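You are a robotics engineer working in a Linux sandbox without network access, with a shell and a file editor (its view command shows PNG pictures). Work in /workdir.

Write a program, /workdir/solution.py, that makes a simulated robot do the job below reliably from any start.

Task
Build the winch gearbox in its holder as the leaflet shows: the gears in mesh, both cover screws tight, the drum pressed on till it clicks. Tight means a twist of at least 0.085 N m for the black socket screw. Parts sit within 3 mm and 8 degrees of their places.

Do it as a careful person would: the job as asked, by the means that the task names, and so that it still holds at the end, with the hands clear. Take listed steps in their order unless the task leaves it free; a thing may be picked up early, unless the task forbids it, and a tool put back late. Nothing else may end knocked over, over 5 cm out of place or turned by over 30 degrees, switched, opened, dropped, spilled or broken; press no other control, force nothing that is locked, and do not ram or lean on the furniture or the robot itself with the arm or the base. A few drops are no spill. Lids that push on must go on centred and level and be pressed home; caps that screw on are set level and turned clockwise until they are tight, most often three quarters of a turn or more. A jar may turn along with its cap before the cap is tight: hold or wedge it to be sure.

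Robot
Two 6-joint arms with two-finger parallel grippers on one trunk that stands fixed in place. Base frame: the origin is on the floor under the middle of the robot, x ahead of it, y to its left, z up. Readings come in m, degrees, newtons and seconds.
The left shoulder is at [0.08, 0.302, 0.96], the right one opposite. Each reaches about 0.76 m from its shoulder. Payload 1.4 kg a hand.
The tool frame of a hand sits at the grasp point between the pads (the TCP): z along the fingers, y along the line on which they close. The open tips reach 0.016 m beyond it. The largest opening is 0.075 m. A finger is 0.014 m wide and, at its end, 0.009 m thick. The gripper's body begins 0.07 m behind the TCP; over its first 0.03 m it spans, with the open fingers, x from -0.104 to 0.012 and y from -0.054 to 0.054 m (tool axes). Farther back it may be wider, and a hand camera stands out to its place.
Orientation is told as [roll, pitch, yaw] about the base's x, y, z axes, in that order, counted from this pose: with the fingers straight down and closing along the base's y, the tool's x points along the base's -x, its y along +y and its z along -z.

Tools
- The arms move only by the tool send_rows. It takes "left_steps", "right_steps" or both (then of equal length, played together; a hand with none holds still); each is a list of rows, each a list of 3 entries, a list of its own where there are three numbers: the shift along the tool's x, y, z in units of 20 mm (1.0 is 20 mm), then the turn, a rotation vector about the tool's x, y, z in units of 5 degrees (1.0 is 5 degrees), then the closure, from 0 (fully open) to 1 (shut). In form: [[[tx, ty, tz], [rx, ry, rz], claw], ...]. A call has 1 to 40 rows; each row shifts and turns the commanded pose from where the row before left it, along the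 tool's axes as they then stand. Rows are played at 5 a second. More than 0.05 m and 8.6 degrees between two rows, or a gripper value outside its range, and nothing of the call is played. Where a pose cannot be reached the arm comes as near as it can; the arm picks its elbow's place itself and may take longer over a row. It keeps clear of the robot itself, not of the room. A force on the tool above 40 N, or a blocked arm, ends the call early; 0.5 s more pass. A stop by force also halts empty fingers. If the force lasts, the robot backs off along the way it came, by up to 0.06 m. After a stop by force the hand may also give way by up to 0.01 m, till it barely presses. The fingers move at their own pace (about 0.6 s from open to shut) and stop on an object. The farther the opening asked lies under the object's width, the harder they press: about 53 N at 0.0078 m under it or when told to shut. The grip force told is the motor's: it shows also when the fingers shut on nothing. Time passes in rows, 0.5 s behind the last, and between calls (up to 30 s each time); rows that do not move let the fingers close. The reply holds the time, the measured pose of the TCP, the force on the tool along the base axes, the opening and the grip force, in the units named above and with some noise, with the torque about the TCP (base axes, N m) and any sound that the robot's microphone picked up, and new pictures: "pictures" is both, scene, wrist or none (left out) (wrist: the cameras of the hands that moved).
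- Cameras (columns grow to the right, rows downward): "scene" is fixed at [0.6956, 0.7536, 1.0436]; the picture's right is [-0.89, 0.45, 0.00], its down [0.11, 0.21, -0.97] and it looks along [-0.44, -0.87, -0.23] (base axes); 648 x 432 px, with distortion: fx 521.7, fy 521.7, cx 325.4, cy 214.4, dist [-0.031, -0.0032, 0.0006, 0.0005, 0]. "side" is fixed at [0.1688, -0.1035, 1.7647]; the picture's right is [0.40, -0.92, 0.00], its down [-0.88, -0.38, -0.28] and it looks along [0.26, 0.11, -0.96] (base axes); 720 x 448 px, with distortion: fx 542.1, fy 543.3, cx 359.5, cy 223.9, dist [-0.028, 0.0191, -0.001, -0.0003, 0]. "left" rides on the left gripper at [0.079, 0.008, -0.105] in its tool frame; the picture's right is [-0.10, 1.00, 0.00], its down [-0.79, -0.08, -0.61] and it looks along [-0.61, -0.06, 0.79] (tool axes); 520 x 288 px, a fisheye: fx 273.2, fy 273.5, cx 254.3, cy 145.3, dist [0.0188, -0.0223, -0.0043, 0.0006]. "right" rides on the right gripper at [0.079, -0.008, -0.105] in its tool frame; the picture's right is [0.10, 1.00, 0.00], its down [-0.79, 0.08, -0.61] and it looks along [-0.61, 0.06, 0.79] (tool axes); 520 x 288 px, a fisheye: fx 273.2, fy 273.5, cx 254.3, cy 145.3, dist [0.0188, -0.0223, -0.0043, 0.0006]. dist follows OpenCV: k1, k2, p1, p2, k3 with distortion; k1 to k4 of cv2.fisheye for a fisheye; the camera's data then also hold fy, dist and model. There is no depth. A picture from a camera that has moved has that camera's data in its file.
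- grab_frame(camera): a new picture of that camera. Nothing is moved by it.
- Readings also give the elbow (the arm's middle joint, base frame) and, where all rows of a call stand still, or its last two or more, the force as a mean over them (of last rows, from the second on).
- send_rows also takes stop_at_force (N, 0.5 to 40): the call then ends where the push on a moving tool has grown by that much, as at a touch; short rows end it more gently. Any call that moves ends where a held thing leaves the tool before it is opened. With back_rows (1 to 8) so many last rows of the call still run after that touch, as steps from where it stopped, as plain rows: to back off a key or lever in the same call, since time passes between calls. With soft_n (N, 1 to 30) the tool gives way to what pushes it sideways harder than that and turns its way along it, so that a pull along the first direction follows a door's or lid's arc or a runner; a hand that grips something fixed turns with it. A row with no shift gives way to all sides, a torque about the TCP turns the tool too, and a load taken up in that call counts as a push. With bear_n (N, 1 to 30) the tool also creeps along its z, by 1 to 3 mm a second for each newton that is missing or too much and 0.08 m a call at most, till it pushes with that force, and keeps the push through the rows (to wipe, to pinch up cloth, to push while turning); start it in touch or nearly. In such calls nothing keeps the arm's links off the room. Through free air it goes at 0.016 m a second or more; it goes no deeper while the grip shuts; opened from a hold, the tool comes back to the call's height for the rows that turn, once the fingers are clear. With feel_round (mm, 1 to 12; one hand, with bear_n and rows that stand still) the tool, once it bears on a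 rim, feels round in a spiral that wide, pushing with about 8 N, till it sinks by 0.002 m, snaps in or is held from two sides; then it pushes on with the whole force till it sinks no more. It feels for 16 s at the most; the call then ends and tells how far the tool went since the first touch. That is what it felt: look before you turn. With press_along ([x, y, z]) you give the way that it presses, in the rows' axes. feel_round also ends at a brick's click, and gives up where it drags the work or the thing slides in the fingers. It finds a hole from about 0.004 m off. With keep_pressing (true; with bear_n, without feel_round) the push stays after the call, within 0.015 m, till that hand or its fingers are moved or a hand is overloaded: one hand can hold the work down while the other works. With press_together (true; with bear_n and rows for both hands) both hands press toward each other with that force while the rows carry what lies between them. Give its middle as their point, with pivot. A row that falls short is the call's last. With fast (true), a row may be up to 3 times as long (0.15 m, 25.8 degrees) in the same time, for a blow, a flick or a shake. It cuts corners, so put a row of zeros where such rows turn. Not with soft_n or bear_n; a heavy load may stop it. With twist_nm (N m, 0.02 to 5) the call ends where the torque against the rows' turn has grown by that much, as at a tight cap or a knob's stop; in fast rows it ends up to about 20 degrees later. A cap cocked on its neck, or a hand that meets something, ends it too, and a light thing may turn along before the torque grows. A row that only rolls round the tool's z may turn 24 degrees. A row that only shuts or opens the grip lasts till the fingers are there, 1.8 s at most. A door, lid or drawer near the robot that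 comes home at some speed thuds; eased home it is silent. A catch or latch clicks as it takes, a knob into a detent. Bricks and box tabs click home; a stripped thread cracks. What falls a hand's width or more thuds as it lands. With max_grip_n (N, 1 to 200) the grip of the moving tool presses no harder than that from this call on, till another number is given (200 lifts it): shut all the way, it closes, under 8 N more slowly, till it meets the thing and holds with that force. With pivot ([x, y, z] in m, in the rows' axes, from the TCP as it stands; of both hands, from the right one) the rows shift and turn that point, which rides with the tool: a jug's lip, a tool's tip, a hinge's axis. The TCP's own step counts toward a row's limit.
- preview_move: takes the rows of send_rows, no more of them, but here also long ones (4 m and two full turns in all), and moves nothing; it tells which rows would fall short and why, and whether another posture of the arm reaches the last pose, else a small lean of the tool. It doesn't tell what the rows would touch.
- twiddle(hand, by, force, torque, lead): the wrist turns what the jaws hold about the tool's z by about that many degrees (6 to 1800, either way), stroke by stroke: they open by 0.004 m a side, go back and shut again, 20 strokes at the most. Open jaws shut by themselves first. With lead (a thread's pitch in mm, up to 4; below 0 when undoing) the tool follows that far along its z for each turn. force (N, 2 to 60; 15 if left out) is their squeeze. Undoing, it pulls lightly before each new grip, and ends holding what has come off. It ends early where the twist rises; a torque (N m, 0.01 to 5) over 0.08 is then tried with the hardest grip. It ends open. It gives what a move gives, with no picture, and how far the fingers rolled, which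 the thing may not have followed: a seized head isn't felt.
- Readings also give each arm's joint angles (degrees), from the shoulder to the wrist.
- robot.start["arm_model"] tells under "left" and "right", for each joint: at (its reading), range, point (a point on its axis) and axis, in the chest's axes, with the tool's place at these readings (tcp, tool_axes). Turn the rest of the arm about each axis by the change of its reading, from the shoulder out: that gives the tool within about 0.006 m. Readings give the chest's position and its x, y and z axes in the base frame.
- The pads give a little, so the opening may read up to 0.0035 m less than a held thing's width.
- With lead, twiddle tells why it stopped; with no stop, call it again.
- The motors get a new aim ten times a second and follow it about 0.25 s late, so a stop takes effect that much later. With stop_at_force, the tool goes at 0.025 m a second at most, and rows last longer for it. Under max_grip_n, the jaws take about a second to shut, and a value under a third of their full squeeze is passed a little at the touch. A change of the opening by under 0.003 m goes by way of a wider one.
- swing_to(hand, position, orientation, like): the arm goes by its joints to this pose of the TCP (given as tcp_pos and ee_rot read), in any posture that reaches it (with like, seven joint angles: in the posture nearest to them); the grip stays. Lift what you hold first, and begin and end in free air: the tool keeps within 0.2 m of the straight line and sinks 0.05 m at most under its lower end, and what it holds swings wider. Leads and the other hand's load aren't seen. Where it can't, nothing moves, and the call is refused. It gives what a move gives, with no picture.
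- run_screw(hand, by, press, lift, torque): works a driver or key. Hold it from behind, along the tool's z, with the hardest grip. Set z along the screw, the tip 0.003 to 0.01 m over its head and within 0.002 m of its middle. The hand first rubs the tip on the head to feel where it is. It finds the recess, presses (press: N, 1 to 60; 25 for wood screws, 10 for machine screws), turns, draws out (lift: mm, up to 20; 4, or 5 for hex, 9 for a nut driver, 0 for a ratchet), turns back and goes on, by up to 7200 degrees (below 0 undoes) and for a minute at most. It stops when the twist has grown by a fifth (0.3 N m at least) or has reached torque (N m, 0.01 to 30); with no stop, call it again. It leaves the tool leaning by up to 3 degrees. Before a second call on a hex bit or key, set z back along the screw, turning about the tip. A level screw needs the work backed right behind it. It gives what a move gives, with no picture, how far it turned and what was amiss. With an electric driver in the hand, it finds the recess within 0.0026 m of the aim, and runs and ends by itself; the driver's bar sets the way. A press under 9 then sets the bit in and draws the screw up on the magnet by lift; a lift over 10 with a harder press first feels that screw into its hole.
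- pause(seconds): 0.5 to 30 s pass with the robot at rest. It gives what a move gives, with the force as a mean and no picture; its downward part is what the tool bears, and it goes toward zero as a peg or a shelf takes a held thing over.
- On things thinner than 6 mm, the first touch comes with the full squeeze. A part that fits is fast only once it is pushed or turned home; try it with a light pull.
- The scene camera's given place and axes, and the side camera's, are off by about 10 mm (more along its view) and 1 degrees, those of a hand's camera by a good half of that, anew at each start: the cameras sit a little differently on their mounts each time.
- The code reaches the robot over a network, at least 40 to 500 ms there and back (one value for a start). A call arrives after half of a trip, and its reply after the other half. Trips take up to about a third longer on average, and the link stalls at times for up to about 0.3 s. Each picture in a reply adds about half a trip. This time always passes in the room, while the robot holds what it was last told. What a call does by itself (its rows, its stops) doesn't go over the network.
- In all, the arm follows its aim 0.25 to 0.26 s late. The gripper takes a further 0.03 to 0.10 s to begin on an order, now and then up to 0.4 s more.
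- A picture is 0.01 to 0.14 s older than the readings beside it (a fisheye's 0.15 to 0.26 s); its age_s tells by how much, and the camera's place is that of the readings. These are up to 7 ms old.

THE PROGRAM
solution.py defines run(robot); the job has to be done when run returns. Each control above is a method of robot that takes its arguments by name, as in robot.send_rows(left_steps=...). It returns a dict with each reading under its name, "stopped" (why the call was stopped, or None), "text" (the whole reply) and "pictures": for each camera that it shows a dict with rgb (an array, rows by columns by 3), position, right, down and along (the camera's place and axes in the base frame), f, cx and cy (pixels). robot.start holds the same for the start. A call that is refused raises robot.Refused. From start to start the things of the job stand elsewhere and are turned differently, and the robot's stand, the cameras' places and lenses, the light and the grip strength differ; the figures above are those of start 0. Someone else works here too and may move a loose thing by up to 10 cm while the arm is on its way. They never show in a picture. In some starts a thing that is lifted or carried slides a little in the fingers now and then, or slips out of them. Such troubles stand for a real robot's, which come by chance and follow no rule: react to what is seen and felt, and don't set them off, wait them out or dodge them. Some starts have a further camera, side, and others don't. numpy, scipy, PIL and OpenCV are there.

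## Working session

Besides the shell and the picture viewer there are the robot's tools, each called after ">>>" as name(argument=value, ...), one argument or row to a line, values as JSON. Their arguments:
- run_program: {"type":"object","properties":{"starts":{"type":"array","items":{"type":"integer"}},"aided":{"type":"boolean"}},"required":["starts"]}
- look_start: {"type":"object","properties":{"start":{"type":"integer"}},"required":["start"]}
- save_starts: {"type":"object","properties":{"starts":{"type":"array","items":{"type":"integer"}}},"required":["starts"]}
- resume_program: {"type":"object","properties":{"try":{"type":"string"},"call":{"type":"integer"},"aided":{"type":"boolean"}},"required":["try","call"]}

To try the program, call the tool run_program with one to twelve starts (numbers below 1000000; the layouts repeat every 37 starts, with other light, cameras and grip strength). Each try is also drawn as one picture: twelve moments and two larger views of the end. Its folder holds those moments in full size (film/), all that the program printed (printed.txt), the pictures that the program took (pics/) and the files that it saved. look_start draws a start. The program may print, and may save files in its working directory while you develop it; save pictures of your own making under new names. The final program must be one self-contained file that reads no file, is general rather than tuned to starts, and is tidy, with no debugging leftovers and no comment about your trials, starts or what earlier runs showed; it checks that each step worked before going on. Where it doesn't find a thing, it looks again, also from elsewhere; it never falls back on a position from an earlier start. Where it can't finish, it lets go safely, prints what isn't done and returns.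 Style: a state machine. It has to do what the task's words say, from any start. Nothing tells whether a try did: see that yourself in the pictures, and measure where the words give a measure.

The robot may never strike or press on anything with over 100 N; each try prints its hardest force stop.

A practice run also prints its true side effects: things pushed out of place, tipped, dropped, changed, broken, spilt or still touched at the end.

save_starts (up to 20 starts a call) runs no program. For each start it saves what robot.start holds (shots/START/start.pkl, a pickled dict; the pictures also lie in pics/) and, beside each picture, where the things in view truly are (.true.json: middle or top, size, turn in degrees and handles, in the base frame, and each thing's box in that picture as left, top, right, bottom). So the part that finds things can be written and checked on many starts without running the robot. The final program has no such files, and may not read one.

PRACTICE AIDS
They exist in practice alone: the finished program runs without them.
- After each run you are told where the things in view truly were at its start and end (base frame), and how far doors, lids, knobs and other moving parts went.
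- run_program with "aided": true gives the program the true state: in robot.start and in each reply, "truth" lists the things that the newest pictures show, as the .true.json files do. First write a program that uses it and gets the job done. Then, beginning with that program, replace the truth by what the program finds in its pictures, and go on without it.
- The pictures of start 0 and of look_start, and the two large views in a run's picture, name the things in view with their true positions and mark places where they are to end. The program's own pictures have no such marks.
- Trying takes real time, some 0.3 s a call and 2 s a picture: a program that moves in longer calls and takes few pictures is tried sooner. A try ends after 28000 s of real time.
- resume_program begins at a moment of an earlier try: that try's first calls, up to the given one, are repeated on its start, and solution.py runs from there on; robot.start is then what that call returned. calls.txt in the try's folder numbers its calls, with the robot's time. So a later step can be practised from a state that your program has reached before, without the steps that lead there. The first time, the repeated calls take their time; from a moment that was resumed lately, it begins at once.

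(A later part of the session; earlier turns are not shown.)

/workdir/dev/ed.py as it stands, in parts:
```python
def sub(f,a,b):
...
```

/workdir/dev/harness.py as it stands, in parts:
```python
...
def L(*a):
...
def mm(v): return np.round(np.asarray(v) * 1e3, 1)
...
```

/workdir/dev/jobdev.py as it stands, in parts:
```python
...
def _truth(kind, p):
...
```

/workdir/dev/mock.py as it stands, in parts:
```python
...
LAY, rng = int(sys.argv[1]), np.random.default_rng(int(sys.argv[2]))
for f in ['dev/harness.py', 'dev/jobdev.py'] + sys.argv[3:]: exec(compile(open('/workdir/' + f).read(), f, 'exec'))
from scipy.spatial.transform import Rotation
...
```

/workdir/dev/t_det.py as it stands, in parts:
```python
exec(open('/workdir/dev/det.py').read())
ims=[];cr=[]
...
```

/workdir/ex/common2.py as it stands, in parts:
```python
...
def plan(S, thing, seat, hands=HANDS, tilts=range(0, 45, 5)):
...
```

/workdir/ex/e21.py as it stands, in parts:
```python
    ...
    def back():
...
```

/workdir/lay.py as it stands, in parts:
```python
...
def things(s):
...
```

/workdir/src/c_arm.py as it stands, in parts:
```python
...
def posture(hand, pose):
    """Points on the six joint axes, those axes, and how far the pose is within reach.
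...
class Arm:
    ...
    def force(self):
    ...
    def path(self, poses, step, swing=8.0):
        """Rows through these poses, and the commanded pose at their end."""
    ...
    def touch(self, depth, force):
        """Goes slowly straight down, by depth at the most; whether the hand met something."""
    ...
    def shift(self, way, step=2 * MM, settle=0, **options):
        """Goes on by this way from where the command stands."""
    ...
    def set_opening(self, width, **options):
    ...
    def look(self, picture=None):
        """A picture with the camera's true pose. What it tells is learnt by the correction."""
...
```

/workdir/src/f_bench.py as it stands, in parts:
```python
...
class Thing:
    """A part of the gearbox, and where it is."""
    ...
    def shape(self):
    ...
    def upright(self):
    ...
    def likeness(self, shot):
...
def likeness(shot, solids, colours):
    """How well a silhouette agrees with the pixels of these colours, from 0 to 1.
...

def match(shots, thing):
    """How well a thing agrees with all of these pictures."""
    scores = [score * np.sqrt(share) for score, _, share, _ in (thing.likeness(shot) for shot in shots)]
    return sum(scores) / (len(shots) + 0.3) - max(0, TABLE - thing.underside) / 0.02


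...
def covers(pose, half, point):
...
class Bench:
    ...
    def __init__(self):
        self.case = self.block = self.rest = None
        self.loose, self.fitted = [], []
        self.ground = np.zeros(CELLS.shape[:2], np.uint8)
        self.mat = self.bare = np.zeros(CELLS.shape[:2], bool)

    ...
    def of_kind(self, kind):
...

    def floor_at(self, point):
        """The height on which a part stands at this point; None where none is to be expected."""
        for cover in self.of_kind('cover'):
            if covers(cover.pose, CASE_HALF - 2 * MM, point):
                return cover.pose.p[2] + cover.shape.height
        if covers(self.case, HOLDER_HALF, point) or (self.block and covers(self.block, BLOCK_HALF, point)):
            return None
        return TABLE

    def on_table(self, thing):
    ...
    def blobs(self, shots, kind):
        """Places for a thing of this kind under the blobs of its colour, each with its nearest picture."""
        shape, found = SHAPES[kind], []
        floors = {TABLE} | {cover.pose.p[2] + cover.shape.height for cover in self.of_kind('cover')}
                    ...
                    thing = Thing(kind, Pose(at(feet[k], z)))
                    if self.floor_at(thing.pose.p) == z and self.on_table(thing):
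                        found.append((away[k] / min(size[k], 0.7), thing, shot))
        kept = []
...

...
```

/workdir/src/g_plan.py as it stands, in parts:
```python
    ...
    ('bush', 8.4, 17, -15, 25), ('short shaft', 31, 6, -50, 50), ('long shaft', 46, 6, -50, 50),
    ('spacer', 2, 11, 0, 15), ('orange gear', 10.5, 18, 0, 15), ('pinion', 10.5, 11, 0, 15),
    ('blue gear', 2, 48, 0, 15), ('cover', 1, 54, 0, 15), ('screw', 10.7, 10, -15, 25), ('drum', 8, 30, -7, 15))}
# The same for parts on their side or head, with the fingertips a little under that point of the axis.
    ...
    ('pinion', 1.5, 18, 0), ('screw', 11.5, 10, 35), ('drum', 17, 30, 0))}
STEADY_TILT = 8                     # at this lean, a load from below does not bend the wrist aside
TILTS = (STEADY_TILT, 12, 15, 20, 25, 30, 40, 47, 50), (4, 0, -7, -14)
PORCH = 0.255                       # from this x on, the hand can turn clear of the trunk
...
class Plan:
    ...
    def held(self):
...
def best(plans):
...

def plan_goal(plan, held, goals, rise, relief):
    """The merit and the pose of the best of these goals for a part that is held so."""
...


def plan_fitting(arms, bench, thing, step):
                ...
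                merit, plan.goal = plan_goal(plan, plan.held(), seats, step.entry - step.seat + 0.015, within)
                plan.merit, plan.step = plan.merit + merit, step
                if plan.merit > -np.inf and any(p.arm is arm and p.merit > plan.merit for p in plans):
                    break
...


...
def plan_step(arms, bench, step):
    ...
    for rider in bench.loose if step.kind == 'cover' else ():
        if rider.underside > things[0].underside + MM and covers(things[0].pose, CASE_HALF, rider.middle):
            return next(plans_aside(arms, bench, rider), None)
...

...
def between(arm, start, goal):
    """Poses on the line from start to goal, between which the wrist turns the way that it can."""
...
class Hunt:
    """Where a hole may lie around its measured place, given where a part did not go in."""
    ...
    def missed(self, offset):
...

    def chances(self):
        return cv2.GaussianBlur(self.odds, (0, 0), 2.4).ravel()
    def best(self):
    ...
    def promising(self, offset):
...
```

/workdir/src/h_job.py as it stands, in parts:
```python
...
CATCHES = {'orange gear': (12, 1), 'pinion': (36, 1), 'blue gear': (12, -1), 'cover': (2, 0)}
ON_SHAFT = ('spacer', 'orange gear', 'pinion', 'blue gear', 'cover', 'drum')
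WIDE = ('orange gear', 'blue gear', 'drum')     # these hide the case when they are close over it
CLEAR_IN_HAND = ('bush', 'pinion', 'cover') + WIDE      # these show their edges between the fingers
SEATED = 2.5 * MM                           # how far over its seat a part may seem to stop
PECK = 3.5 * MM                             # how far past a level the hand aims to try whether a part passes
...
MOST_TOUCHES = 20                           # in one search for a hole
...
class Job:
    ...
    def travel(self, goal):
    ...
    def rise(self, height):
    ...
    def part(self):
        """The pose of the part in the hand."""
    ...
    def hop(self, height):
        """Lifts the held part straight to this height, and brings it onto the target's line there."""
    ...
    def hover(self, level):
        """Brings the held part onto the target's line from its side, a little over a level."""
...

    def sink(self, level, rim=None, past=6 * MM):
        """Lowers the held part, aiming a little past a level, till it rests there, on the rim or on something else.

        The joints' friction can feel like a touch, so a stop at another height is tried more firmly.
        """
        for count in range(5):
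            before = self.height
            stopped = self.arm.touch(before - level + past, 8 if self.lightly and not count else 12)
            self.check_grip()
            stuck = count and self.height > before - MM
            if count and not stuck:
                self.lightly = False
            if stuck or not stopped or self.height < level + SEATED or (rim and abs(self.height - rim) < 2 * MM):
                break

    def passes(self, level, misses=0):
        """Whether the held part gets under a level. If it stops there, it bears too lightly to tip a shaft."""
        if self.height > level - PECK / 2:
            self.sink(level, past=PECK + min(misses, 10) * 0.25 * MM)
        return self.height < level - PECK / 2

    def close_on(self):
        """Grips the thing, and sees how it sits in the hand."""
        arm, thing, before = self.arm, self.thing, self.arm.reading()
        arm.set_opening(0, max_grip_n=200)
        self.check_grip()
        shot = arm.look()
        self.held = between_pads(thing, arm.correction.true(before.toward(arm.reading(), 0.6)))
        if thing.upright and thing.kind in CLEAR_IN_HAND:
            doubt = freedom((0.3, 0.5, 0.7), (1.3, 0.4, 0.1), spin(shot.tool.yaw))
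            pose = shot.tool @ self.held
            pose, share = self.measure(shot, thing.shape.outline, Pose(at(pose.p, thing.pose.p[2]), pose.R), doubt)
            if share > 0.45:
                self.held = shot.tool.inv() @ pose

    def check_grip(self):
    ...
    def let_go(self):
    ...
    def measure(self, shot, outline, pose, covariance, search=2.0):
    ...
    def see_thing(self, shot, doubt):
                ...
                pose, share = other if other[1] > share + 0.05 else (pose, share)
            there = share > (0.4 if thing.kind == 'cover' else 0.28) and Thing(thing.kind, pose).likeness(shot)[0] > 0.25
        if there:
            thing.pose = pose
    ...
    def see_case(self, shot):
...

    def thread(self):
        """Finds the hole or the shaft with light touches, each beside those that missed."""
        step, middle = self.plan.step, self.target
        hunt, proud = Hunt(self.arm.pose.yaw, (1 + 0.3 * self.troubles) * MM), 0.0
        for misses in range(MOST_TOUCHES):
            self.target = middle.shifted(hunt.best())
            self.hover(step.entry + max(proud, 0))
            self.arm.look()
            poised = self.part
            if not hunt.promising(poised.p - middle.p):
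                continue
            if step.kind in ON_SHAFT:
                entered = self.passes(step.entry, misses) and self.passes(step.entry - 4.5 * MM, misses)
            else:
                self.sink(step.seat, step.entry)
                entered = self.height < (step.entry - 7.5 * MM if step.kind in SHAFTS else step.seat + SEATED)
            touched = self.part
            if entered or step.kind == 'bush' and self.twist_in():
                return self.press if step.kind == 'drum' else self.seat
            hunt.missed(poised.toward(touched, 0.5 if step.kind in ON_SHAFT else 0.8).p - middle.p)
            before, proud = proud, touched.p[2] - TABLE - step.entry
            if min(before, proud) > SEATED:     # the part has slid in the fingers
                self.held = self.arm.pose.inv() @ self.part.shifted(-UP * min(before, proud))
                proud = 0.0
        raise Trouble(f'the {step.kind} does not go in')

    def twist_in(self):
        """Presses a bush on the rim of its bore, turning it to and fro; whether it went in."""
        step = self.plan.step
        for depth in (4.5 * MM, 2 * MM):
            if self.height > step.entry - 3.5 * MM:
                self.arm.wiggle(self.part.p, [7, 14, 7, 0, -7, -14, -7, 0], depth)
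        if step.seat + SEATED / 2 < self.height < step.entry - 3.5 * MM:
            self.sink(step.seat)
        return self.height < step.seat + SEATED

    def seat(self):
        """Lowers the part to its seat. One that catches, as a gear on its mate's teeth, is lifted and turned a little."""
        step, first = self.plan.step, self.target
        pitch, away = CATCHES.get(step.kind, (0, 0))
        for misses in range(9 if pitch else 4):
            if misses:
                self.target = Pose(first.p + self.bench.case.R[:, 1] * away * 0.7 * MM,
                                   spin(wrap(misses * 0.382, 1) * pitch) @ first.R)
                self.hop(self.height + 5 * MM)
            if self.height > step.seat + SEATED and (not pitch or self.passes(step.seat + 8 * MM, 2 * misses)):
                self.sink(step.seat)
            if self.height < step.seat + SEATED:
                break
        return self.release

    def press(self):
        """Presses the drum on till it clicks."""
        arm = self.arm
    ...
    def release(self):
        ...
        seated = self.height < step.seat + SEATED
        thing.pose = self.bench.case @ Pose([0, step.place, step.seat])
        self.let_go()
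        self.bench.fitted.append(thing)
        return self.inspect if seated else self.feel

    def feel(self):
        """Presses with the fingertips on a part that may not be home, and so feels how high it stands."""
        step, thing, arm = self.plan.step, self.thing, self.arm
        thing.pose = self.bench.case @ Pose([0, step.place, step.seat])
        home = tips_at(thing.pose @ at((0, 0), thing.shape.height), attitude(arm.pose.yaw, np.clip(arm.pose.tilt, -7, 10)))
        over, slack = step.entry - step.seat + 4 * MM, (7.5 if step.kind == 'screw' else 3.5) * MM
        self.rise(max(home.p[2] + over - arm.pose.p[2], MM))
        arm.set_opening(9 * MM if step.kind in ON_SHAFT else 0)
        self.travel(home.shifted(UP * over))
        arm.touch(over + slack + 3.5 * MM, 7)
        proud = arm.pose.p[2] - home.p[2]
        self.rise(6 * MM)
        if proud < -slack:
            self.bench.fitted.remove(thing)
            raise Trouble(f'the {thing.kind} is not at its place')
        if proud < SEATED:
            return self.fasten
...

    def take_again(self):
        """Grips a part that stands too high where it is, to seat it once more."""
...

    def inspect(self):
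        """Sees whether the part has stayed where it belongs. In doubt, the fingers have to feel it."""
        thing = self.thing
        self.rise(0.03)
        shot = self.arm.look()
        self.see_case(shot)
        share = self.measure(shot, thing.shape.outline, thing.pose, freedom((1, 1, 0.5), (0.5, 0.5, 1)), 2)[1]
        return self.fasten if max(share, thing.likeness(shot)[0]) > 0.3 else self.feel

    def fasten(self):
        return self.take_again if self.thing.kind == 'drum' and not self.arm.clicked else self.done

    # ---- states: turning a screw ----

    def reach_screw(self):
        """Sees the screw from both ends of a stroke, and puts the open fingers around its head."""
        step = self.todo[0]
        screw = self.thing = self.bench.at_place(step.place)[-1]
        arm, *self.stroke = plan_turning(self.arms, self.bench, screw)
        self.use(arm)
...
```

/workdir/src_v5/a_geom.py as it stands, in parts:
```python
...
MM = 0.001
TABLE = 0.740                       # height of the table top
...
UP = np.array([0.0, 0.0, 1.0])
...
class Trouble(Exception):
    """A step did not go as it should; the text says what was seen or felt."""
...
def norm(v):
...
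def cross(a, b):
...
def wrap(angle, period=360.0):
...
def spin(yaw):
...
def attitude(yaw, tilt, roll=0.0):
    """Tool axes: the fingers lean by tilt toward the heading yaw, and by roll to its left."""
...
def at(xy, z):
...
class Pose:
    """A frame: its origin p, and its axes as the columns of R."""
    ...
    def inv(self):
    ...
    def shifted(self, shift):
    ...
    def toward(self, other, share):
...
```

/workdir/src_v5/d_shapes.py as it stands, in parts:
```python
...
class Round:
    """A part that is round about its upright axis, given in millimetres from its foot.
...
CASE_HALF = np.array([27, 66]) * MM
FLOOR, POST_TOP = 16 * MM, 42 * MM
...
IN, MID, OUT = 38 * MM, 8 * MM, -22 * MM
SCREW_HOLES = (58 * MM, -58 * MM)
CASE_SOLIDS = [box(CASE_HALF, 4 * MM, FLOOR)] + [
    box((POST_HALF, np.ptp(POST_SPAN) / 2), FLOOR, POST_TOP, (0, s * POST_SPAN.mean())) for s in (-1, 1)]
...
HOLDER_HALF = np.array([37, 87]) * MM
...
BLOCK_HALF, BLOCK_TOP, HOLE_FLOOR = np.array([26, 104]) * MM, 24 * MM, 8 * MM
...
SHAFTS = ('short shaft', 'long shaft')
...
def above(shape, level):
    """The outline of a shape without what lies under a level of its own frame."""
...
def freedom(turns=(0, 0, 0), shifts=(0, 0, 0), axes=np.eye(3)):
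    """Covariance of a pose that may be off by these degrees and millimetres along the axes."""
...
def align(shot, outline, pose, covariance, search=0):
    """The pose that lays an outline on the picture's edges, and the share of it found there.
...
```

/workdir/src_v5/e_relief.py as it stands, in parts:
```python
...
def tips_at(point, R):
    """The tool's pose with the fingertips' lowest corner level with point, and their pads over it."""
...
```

```bash
cd /workdir && python3 - <<'EOF'
import sys; sys.path.insert(0,'/workdir/dev')
from ed import *
A='src/c_arm.py'; J='src/h_job.py'; P='src/g_plan.py'; B='src/f_bench.py'
# shaft tops
sub(B,'''def match(shots, thing):''','''def shaft_top(shot, upright):
    """How far the top of a shaft in its bush leans from the pose upright, and the share of its edges found."""
    lever = upright.p[2] - TABLE - FLOOR
    leans = np.array([[1, 0, 0, 0, -lever, 0], [0, 1, 0, lever, 0, 0]]) * np.radians(1.8)
    pose, share = align(shot, above(Round([(3, -22, 0)]), -21 * MM), upright,
                        leans.T @ leans + freedom((0.3, 0.3, 0), (0.3, 0.3, 0)), 2.2)
    return at(pose.p - upright.p, 0), share


def match(shots, thing):''')
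sub(B,"        self.loose, self.fitted = [], []\n","        self.loose, self.fitted = [], []\n        self.leans = {}             # by their places: how far the tops of the fitted shafts stand aside\n")
sub(B,'''    def floor_at(self, point):
        """The height on which a part stands at this point; None where none is to be expected."""
        for cover in self.of_kind('cover'):
            if covers(cover.pose, CASE_HALF - 2 * MM, point):
                return cover.pose.p[2] + cover.shape.height
        if covers(self.case, HOLDER_HALF, point) or (self.block and covers(self.block, BLOCK_HALF, point)):
            return None
        return TABLE
''','''    def may_stand_at(self, point):
        """Whether a part is to be expected with its foot at this point, on the table or on the cover."""
        if point[2] > TABLE:
            return any(covers(cover.pose, CASE_HALF + 4 * MM, point) for cover in self.of_kind('cover'))
        taken = [(cover.pose, CASE_HALF) for cover in self.of_kind('cover')] + [(self.case, HOLDER_HALF), (self.block, BLOCK_HALF)]
        return not any(pose and covers(pose, half, point) for pose, half in taken)
''')
sub(B,"self.floor_at(thing.pose.p) == z and","self.may_stand_at(thing.pose.p) and")
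sub(P,"covers(things[0].pose, CASE_HALF, rider.middle)","covers(things[0].pose, CASE_HALF + 8 * MM, rider.middle)")
# planner: flex under load
sub(P,'''def plan_goal(plan, held, goals, rise, relief):''','''def slide(arm, pose):
    """How far the joints let the hand slide outward at this pose, for each length that it is held back from sinking."""
    points, axes, _ = posture(arm.hand, pose)
    shoulder, wrist = (-cross(axes[k], pose.p - points[k])[2] for k in (1, 3))
    return 2.1 + 14 * wrist - 4 * shoulder


def plan_goal(plan, held, goals, rise, relief):''')
sub(P,"                plan.merit, plan.step = plan.merit + merit, step\n","                if thing.kind in ON_SHAFT:\n                    merit -= 1.5 * abs(slide(arm, plan.goal @ plan.held().inv())) ** 1.5\n                plan.merit, plan.step = plan.merit + merit, step\n")
sub(P,"('spacer', 2, 11, 0, 15), ('orange gear', 10.5, 18, 0, 15), ('pinion', 10.5, 11, 0, 15),\n    ('blue gear', 2, 48, 0, 15), ('cover', 1, 54, 0, 15)","('spacer', 2, 11, -4, 15), ('orange gear', 10.5, 18, -4, 15), ('pinion', 10.5, 11, -4, 15),\n    ('blue gear', 2, 48, -4, 15), ('cover', 1, 54, -4, 15)")
sub(P,"(4, 0, -7, -14)","(4, 0, -4, -8, -14)")
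sub(P,"('drum', 8, 30, -7, 15)","('drum', 8, 30, -8, 15)")
sub(P,"STEADY_TILT = 8                     # at this lean, a load from below does not bend the wrist aside\n","ON_SHAFT = ('spacer', 'orange gear', 'pinion', 'blue gear', 'cover', 'drum')\nSTEADY_TILT = 8                     # at about this lean, a load from below does not bend the wrist\n")
sub(J,"ON_SHAFT = ('spacer', 'orange gear', 'pinion', 'blue gear', 'cover', 'drum')\n","")
sub(P,'''    def chances(self):''','''    def dragged(self, way):
        """A miss has dragged the top of the shaft this way, and it may not have come back."""
        rows, columns = np.clip(0.6 * way[:2], -2 * MM, 2 * MM) / (0.25 * MM)
        moved = cv2.warpAffine(self.odds, np.array([[1, 0, columns], [0, 1, rows]]), self.odds.shape)
        self.odds += 0.4 * (moved - self.odds)

    def chances(self):''')
# pecks
between(J,"    def sink(self","    def close_on(self",'''    def sink(self, level, rim=None, past=6 * MM):
        """Lowers the held part, aiming a little past a level; whether it was stopped there, on the rim or elsewhere.

        The joints' friction can feel like a touch, so a stop at another height is tried more firmly.
        """
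        for count in range(5):
            before = self.height
            stopped = self.arm.touch(before - level + past, 8 if self.lightly and not count else 12)
            self.check_grip()
            stuck = count and self.height > before - MM
            if count and not stuck:
                self.lightly = False
            if stuck or not stopped or self.height < level + SEATED or (rim and abs(self.height - rim) < 2 * MM):
                break
        return stopped

    def passes(self, level, unloaded=np.inf):
        """Whether the held part gets under a level. If it stops there, it bears too lightly to tip a shaft.

        That it bears shows in the force, which is unloaded without, or in the hand's sliding aside.
        """
        start = self.part.p

        def bears():
            return self.arm.force[2] > unloaded + 3 or norm((self.part.p - start)[:2]) > 2.5 * MM

        def under():
            return self.height < level - PECK / 2

        if not (under() or self.sink(level, past=PECK) or under() or bears()):
            self.arm.touch(PECK / 2, 8)
        return under() and not bears()

''')
between(J,"    def thread(self):","    def twist_in(self",'''    def thread(self):
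        """Finds the hole or the shaft with light touches, each beside those that missed."""
        step = self.plan.step
        lean = self.bench.leans.get(OUT if step.kind == 'cover' else step.place, np.zeros(3))
        middle, proud = self.target.shifted(lean), 0.0
        hunt = Hunt(self.arm.pose.yaw, (1 + 0.3 * self.troubles) * MM)
        for _ in range(MOST_TOUCHES):
            self.target = middle.shifted(hunt.best())
            self.hover(step.entry + max(proud, 0))
            self.arm.look()
            poised, unloaded = self.part, self.arm.force[2]
            if not hunt.promising(poised.p - middle.p):
                continue
            if step.kind in ON_SHAFT:
                entered = self.passes(step.entry, unloaded) and self.passes(step.entry - 4.5 * MM, unloaded)
            else:
                self.sink(step.seat, step.entry)
                entered = self.height < (step.entry - 7.5 * MM if step.kind in SHAFTS else step.seat + SEATED)
            touched = self.part
            if entered or step.kind == 'bush' and self.twist_in():
                self.target = self.target.shifted(-lean)
                if norm(lean) > 1.2 * MM:
                    self.arm.shift(-lean - UP * MM)
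                return self.press if step.kind == 'drum' else self.seat
            hunt.missed(poised.toward(touched, 0.5 if step.kind in ON_SHAFT else 0.8).p - middle.p)
            if step.kind in ON_SHAFT:
                hunt.dragged(touched.p - poised.p)
            before, proud = proud, touched.p[2] - TABLE - step.entry
            if min(before, proud) > SEATED:     # the part has slid in the fingers
                self.held = self.arm.pose.inv() @ self.part.shifted(-UP * min(before, proud))
                proud = 0.0
        raise Trouble(f'the {step.kind} does not go in')

''')
between(J,"    def seat(self):","    def press(self",'''    def seat(self):
        """Lowers the part to its seat. One that catches, as a gear on its mate's teeth, is lifted and turned a little."""
        step, first = self.plan.step, self.target
        pitch, away = CATCHES.get(step.kind, (0, 0))
        found = at(first.p - self.bench.case @ at((0, step.place), 0), 0)
        for misses in range(9 if pitch else 4):
            if misses:
                self.target = Pose(first.p + self.bench.case.R[:, 1] * away * 0.7 * MM - found * (misses % 3) / 2,
                                   spin(wrap(misses * 0.382, 1) * pitch) @ first.R)
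                self.hop(self.height + 5 * MM)
            if self.height > step.seat + SEATED and (not pitch or self.passes(step.seat + 8 * MM)):
                self.sink(step.seat)
            if self.height < step.seat + SEATED:
                break
        return self.release

''')
between(J,"    def feel(self):","    def take_again(self",'''    def feel(self):
        """Presses with the fingertips on a part that may not be home, and so feels how high it stands."""
        step, thing = self.plan.step, self.thing
        thing.pose = self.bench.case @ Pose([0, step.place, step.seat])
        slack = (7.5 if step.kind == 'screw' else 3.5) * MM
        proud = self.feel_over(thing.pose @ at((0, 0), thing.shape.height), step.entry - step.seat, slack,
                               9 * MM if step.kind in ON_SHAFT else 0)
        if proud < -slack:
            self.bench.fitted.remove(thing)
            raise Trouble(f'the {thing.kind} is not at its place')
        if proud < SEATED:
            return self.fasten
        thing.pose = thing.pose.shifted(UP * proud)
        return self.take_again

''')
sub(J,'''    def close_on(self):''','''    def feel_over(self, point, over, under, opening):
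        """How high over a point the fingertips meet something, feeling from so far over it to so far under it."""
        arm, over = self.arm, over + 4 * MM
        home = tips_at(point, attitude(arm.pose.yaw, np.clip(arm.pose.tilt, -7, 10)))
        self.rise(max(home.p[2] + over - arm.pose.p[2], MM))
        arm.set_opening(opening)
        self.travel(home.shifted(UP * over))
        arm.touch(over + under + 3.5 * MM, 7)
        height = arm.pose.p[2] - home.p[2]
        self.rise(6 * MM)
        return height

    def close_on(self):''')
between(J,"    def inspect(self):","    def fasten(self",'''    def inspect(self):
        """Sees whether the part, and the shaft in it, have stayed where they belong. In doubt, the fingers have to feel it."""
        thing, place = self.thing, self.plan.step.place
        self.rise(0.03)
        shot = self.arm.look()
        self.see_case(shot)
        share = self.measure(shot, thing.shape.outline, thing.pose, freedom((1, 1, 0.5), (0.5, 0.5, 1)), 2)[1]
        if thing.kind in SHAFTS + ('spacer', 'blue gear'):
            top = self.bench.case @ Pose([0, place, SHAFT_TOPS[place]])
            lean, stands = shaft_top(shot, top)
            self.bench.leans[place] = 0.8 * lean * (stands > 0.35)
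            if thing.kind in SHAFTS:
                share = stands
            elif stands < 0.3 and self.feel_over(top.p, 0, 5 * MM, 0) < -5 * MM:
                print(f'the shaft has toppled with the {thing.kind}')
                return self.finish
        return self.fasten if max(share, thing.likeness(shot)[0]) > 0.3 else self.feel

''')
sub(J,"        thing.pose = self.bench.case @ Pose([0, step.place, step.seat])\n        self.let_go()\n","        thing.pose = self.bench.case @ Pose([0, step.place, step.seat])\n        self.bench.leans.pop(OUT if step.kind == 'cover' else step.place, None)\n        self.let_go()\n")
sub('src/d_shapes.py',"SCREW_HOLES = (58 * MM, -58 * MM)\n","SHAFT_TOPS = {IN: 50.5 * MM, MID: 50.5 * MM, OUT: 65.5 * MM}\nSCREW_HOLES = (58 * MM, -58 * MM)\n")
sub(J,'''            there = share > (0.4 if thing.kind == 'cover' else 0.28) and Thing(thing.kind, pose).likeness(shot)[0] > 0.25
''','''            colour = Thing(thing.kind, pose).likeness(shot)[0]
            there = share > 0.27 and (colour > 1 - share if thing.kind == 'cover' else colour > 0.25)
''')
open('dev/jobdev.py','a').write('''_st = shaft_top
def shaft_top(shot, up):
    o = _st(shot, up); L('      shaft_top', mm(o[0]), o[1], _truth('steel shaft', up.p - UP * .025)); return o
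''')
EOF
cat dev/t_plan.py; cat dev/t_det.py | head -50
```

```text
exec(open('/workdir/dev/truthbench.py').read())
import time
for s in map(int,sys.argv[1:]):
    B,T=full_bench(s); A=fake_arms(s); t0=time.time(); o=''
    for step in LEAFLET:
        for _ in range(2):
            th=B.of_kind(step.kind); p=best(plan_fitting(A,B,t,step) for t in th) or best(plan_staging(A,B,t,step) for t in th)
            if not p: o+=f' NONE({step.kind} {np.round(th[0].pose.p[:2],2)})'; B.loose.remove(th[0]); B.fitted.append(Thing(step.kind,B.case@Pose([0,step.place,step.seat]))); break
            if p.step:
                o+=f' {step.kind[:2]}{p.arm.hand[0].upper()}{p.angles[1]}'+'n'*int(p.opening-GRIPS[step.kind].width<.01); B.loose.remove(p.thing); B.fitted.append(Thing(step.kind,p.goal)); break
            o+=f' [{p.arm.hand[0].upper()}{p.angles}]'; p.thing.pose=p.goal
    print(s,np.round(B.case.p[:2],2),f'{time.time()-t0:.0f}s',o,flush=True)
exec(open('/workdir/dev/det.py').read())
ims=[];cr=[]
for run in [r for r in RUNS if '25' not in r]:
    S,T=anchored(run); t0=time.time(); B=Bench(); B.case=find_case(S); B.read(S,WANT)
    tt=lambda k:[t for t in T if k in t['name']]
    o=f'{run[9:]} {time.time()-t0:.0f}s'
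    for n,p in (('parts block',B.block),('gearbox cover',B.rest)):
        for t in tt(n)[:1]: o+=f' {n[-5:]} {np.round((p.p-t["centre"])[:2]*1e3,1)} {wrap(p.yaw-t["yaw"]-90):.1f}' if p else f' NO {n}'
    for th in B.loose:
        d,t=min(((norm((th.middle-t['centre'])[:2]),t) for t in T if 'centre' in t),key=lambda x:x[0])
        if th.kind!='cover' and (KINDS.get(t['name'])!=th.kind or d>.006 or not th.upright):
            o+=f' | {th.kind} {th.lean:.0f} is {t["name"][-12:]} {d*1e3:.0f}'
            s=nearest_views(S,th.middle[None])[0]; c=s.project(th.middle); cr.append(overlay(s,[(th.pose@th.shape.outline(th.pose.inv()@s.pose.p)[0][::3],(255,255,0))],zoom=3,box=(c[0]-25,c[1]-25,c[0]+25,c[1]+25)))
    for k in set(WANT):
        if len(B.of_kind(k))<WANT.count(k): o+=' MISSING '+k
    print(o)
    h=B.relief().layers[1][::-2,::-2]; ims.append(np.dstack([np.clip(h.astype(float)**.5*16,0,255)]*3).astype(np.uint8)+np.uint8(B.mat[::-1,::-1,None]*(h[...,None]==0)*[0,60,0]))
sv('/tmp/a.png',cv2.resize(tile([i[:400] for i in ims],4),None,fx=.55,fy=.55,interpolation=cv2.INTER_AREA)); cr and sv('/tmp/b.png',tile(cr,8))
```

```bash
cd /workdir && ls && wc -l src/*.py && cat mk.sh
```

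```text
__pycache__
base.py
cal1.pkl
cal2.pkl
cal3.pkl
dev
ex
exp.py
fing.pkl
fing.py
fr.py
g1.pkl
g1.py
g2.py
grid0.py
grid1.py
k1.py
kin0.py
last.sh
lay.py
lay2.py
lg.sh
mk.sh
mont.py
pics
runs
shots
solution.py
src
src_v0
src_v1
src_v2
src_v3
src_v4
src_v5
start0
t1.py
t2.py
t3.py
t4.py
t5.py
t6.py
v
vis0.py
   118 src/a_geom.py
   285 src/b_shot.py
   281 src/c_arm.py
   216 src/d_shapes.py
    86 src/e_relief.py
   451 src/f_bench.py
   405 src/g_plan.py
   653 src/h_job.py
  2495 total
#!/bin/bash
# mk.sh exp.py : dev build
cd /workdir; cat src/*.py dev/harness.py $1 > solution.py; python3 -m py_compile solution.py && echo built
```

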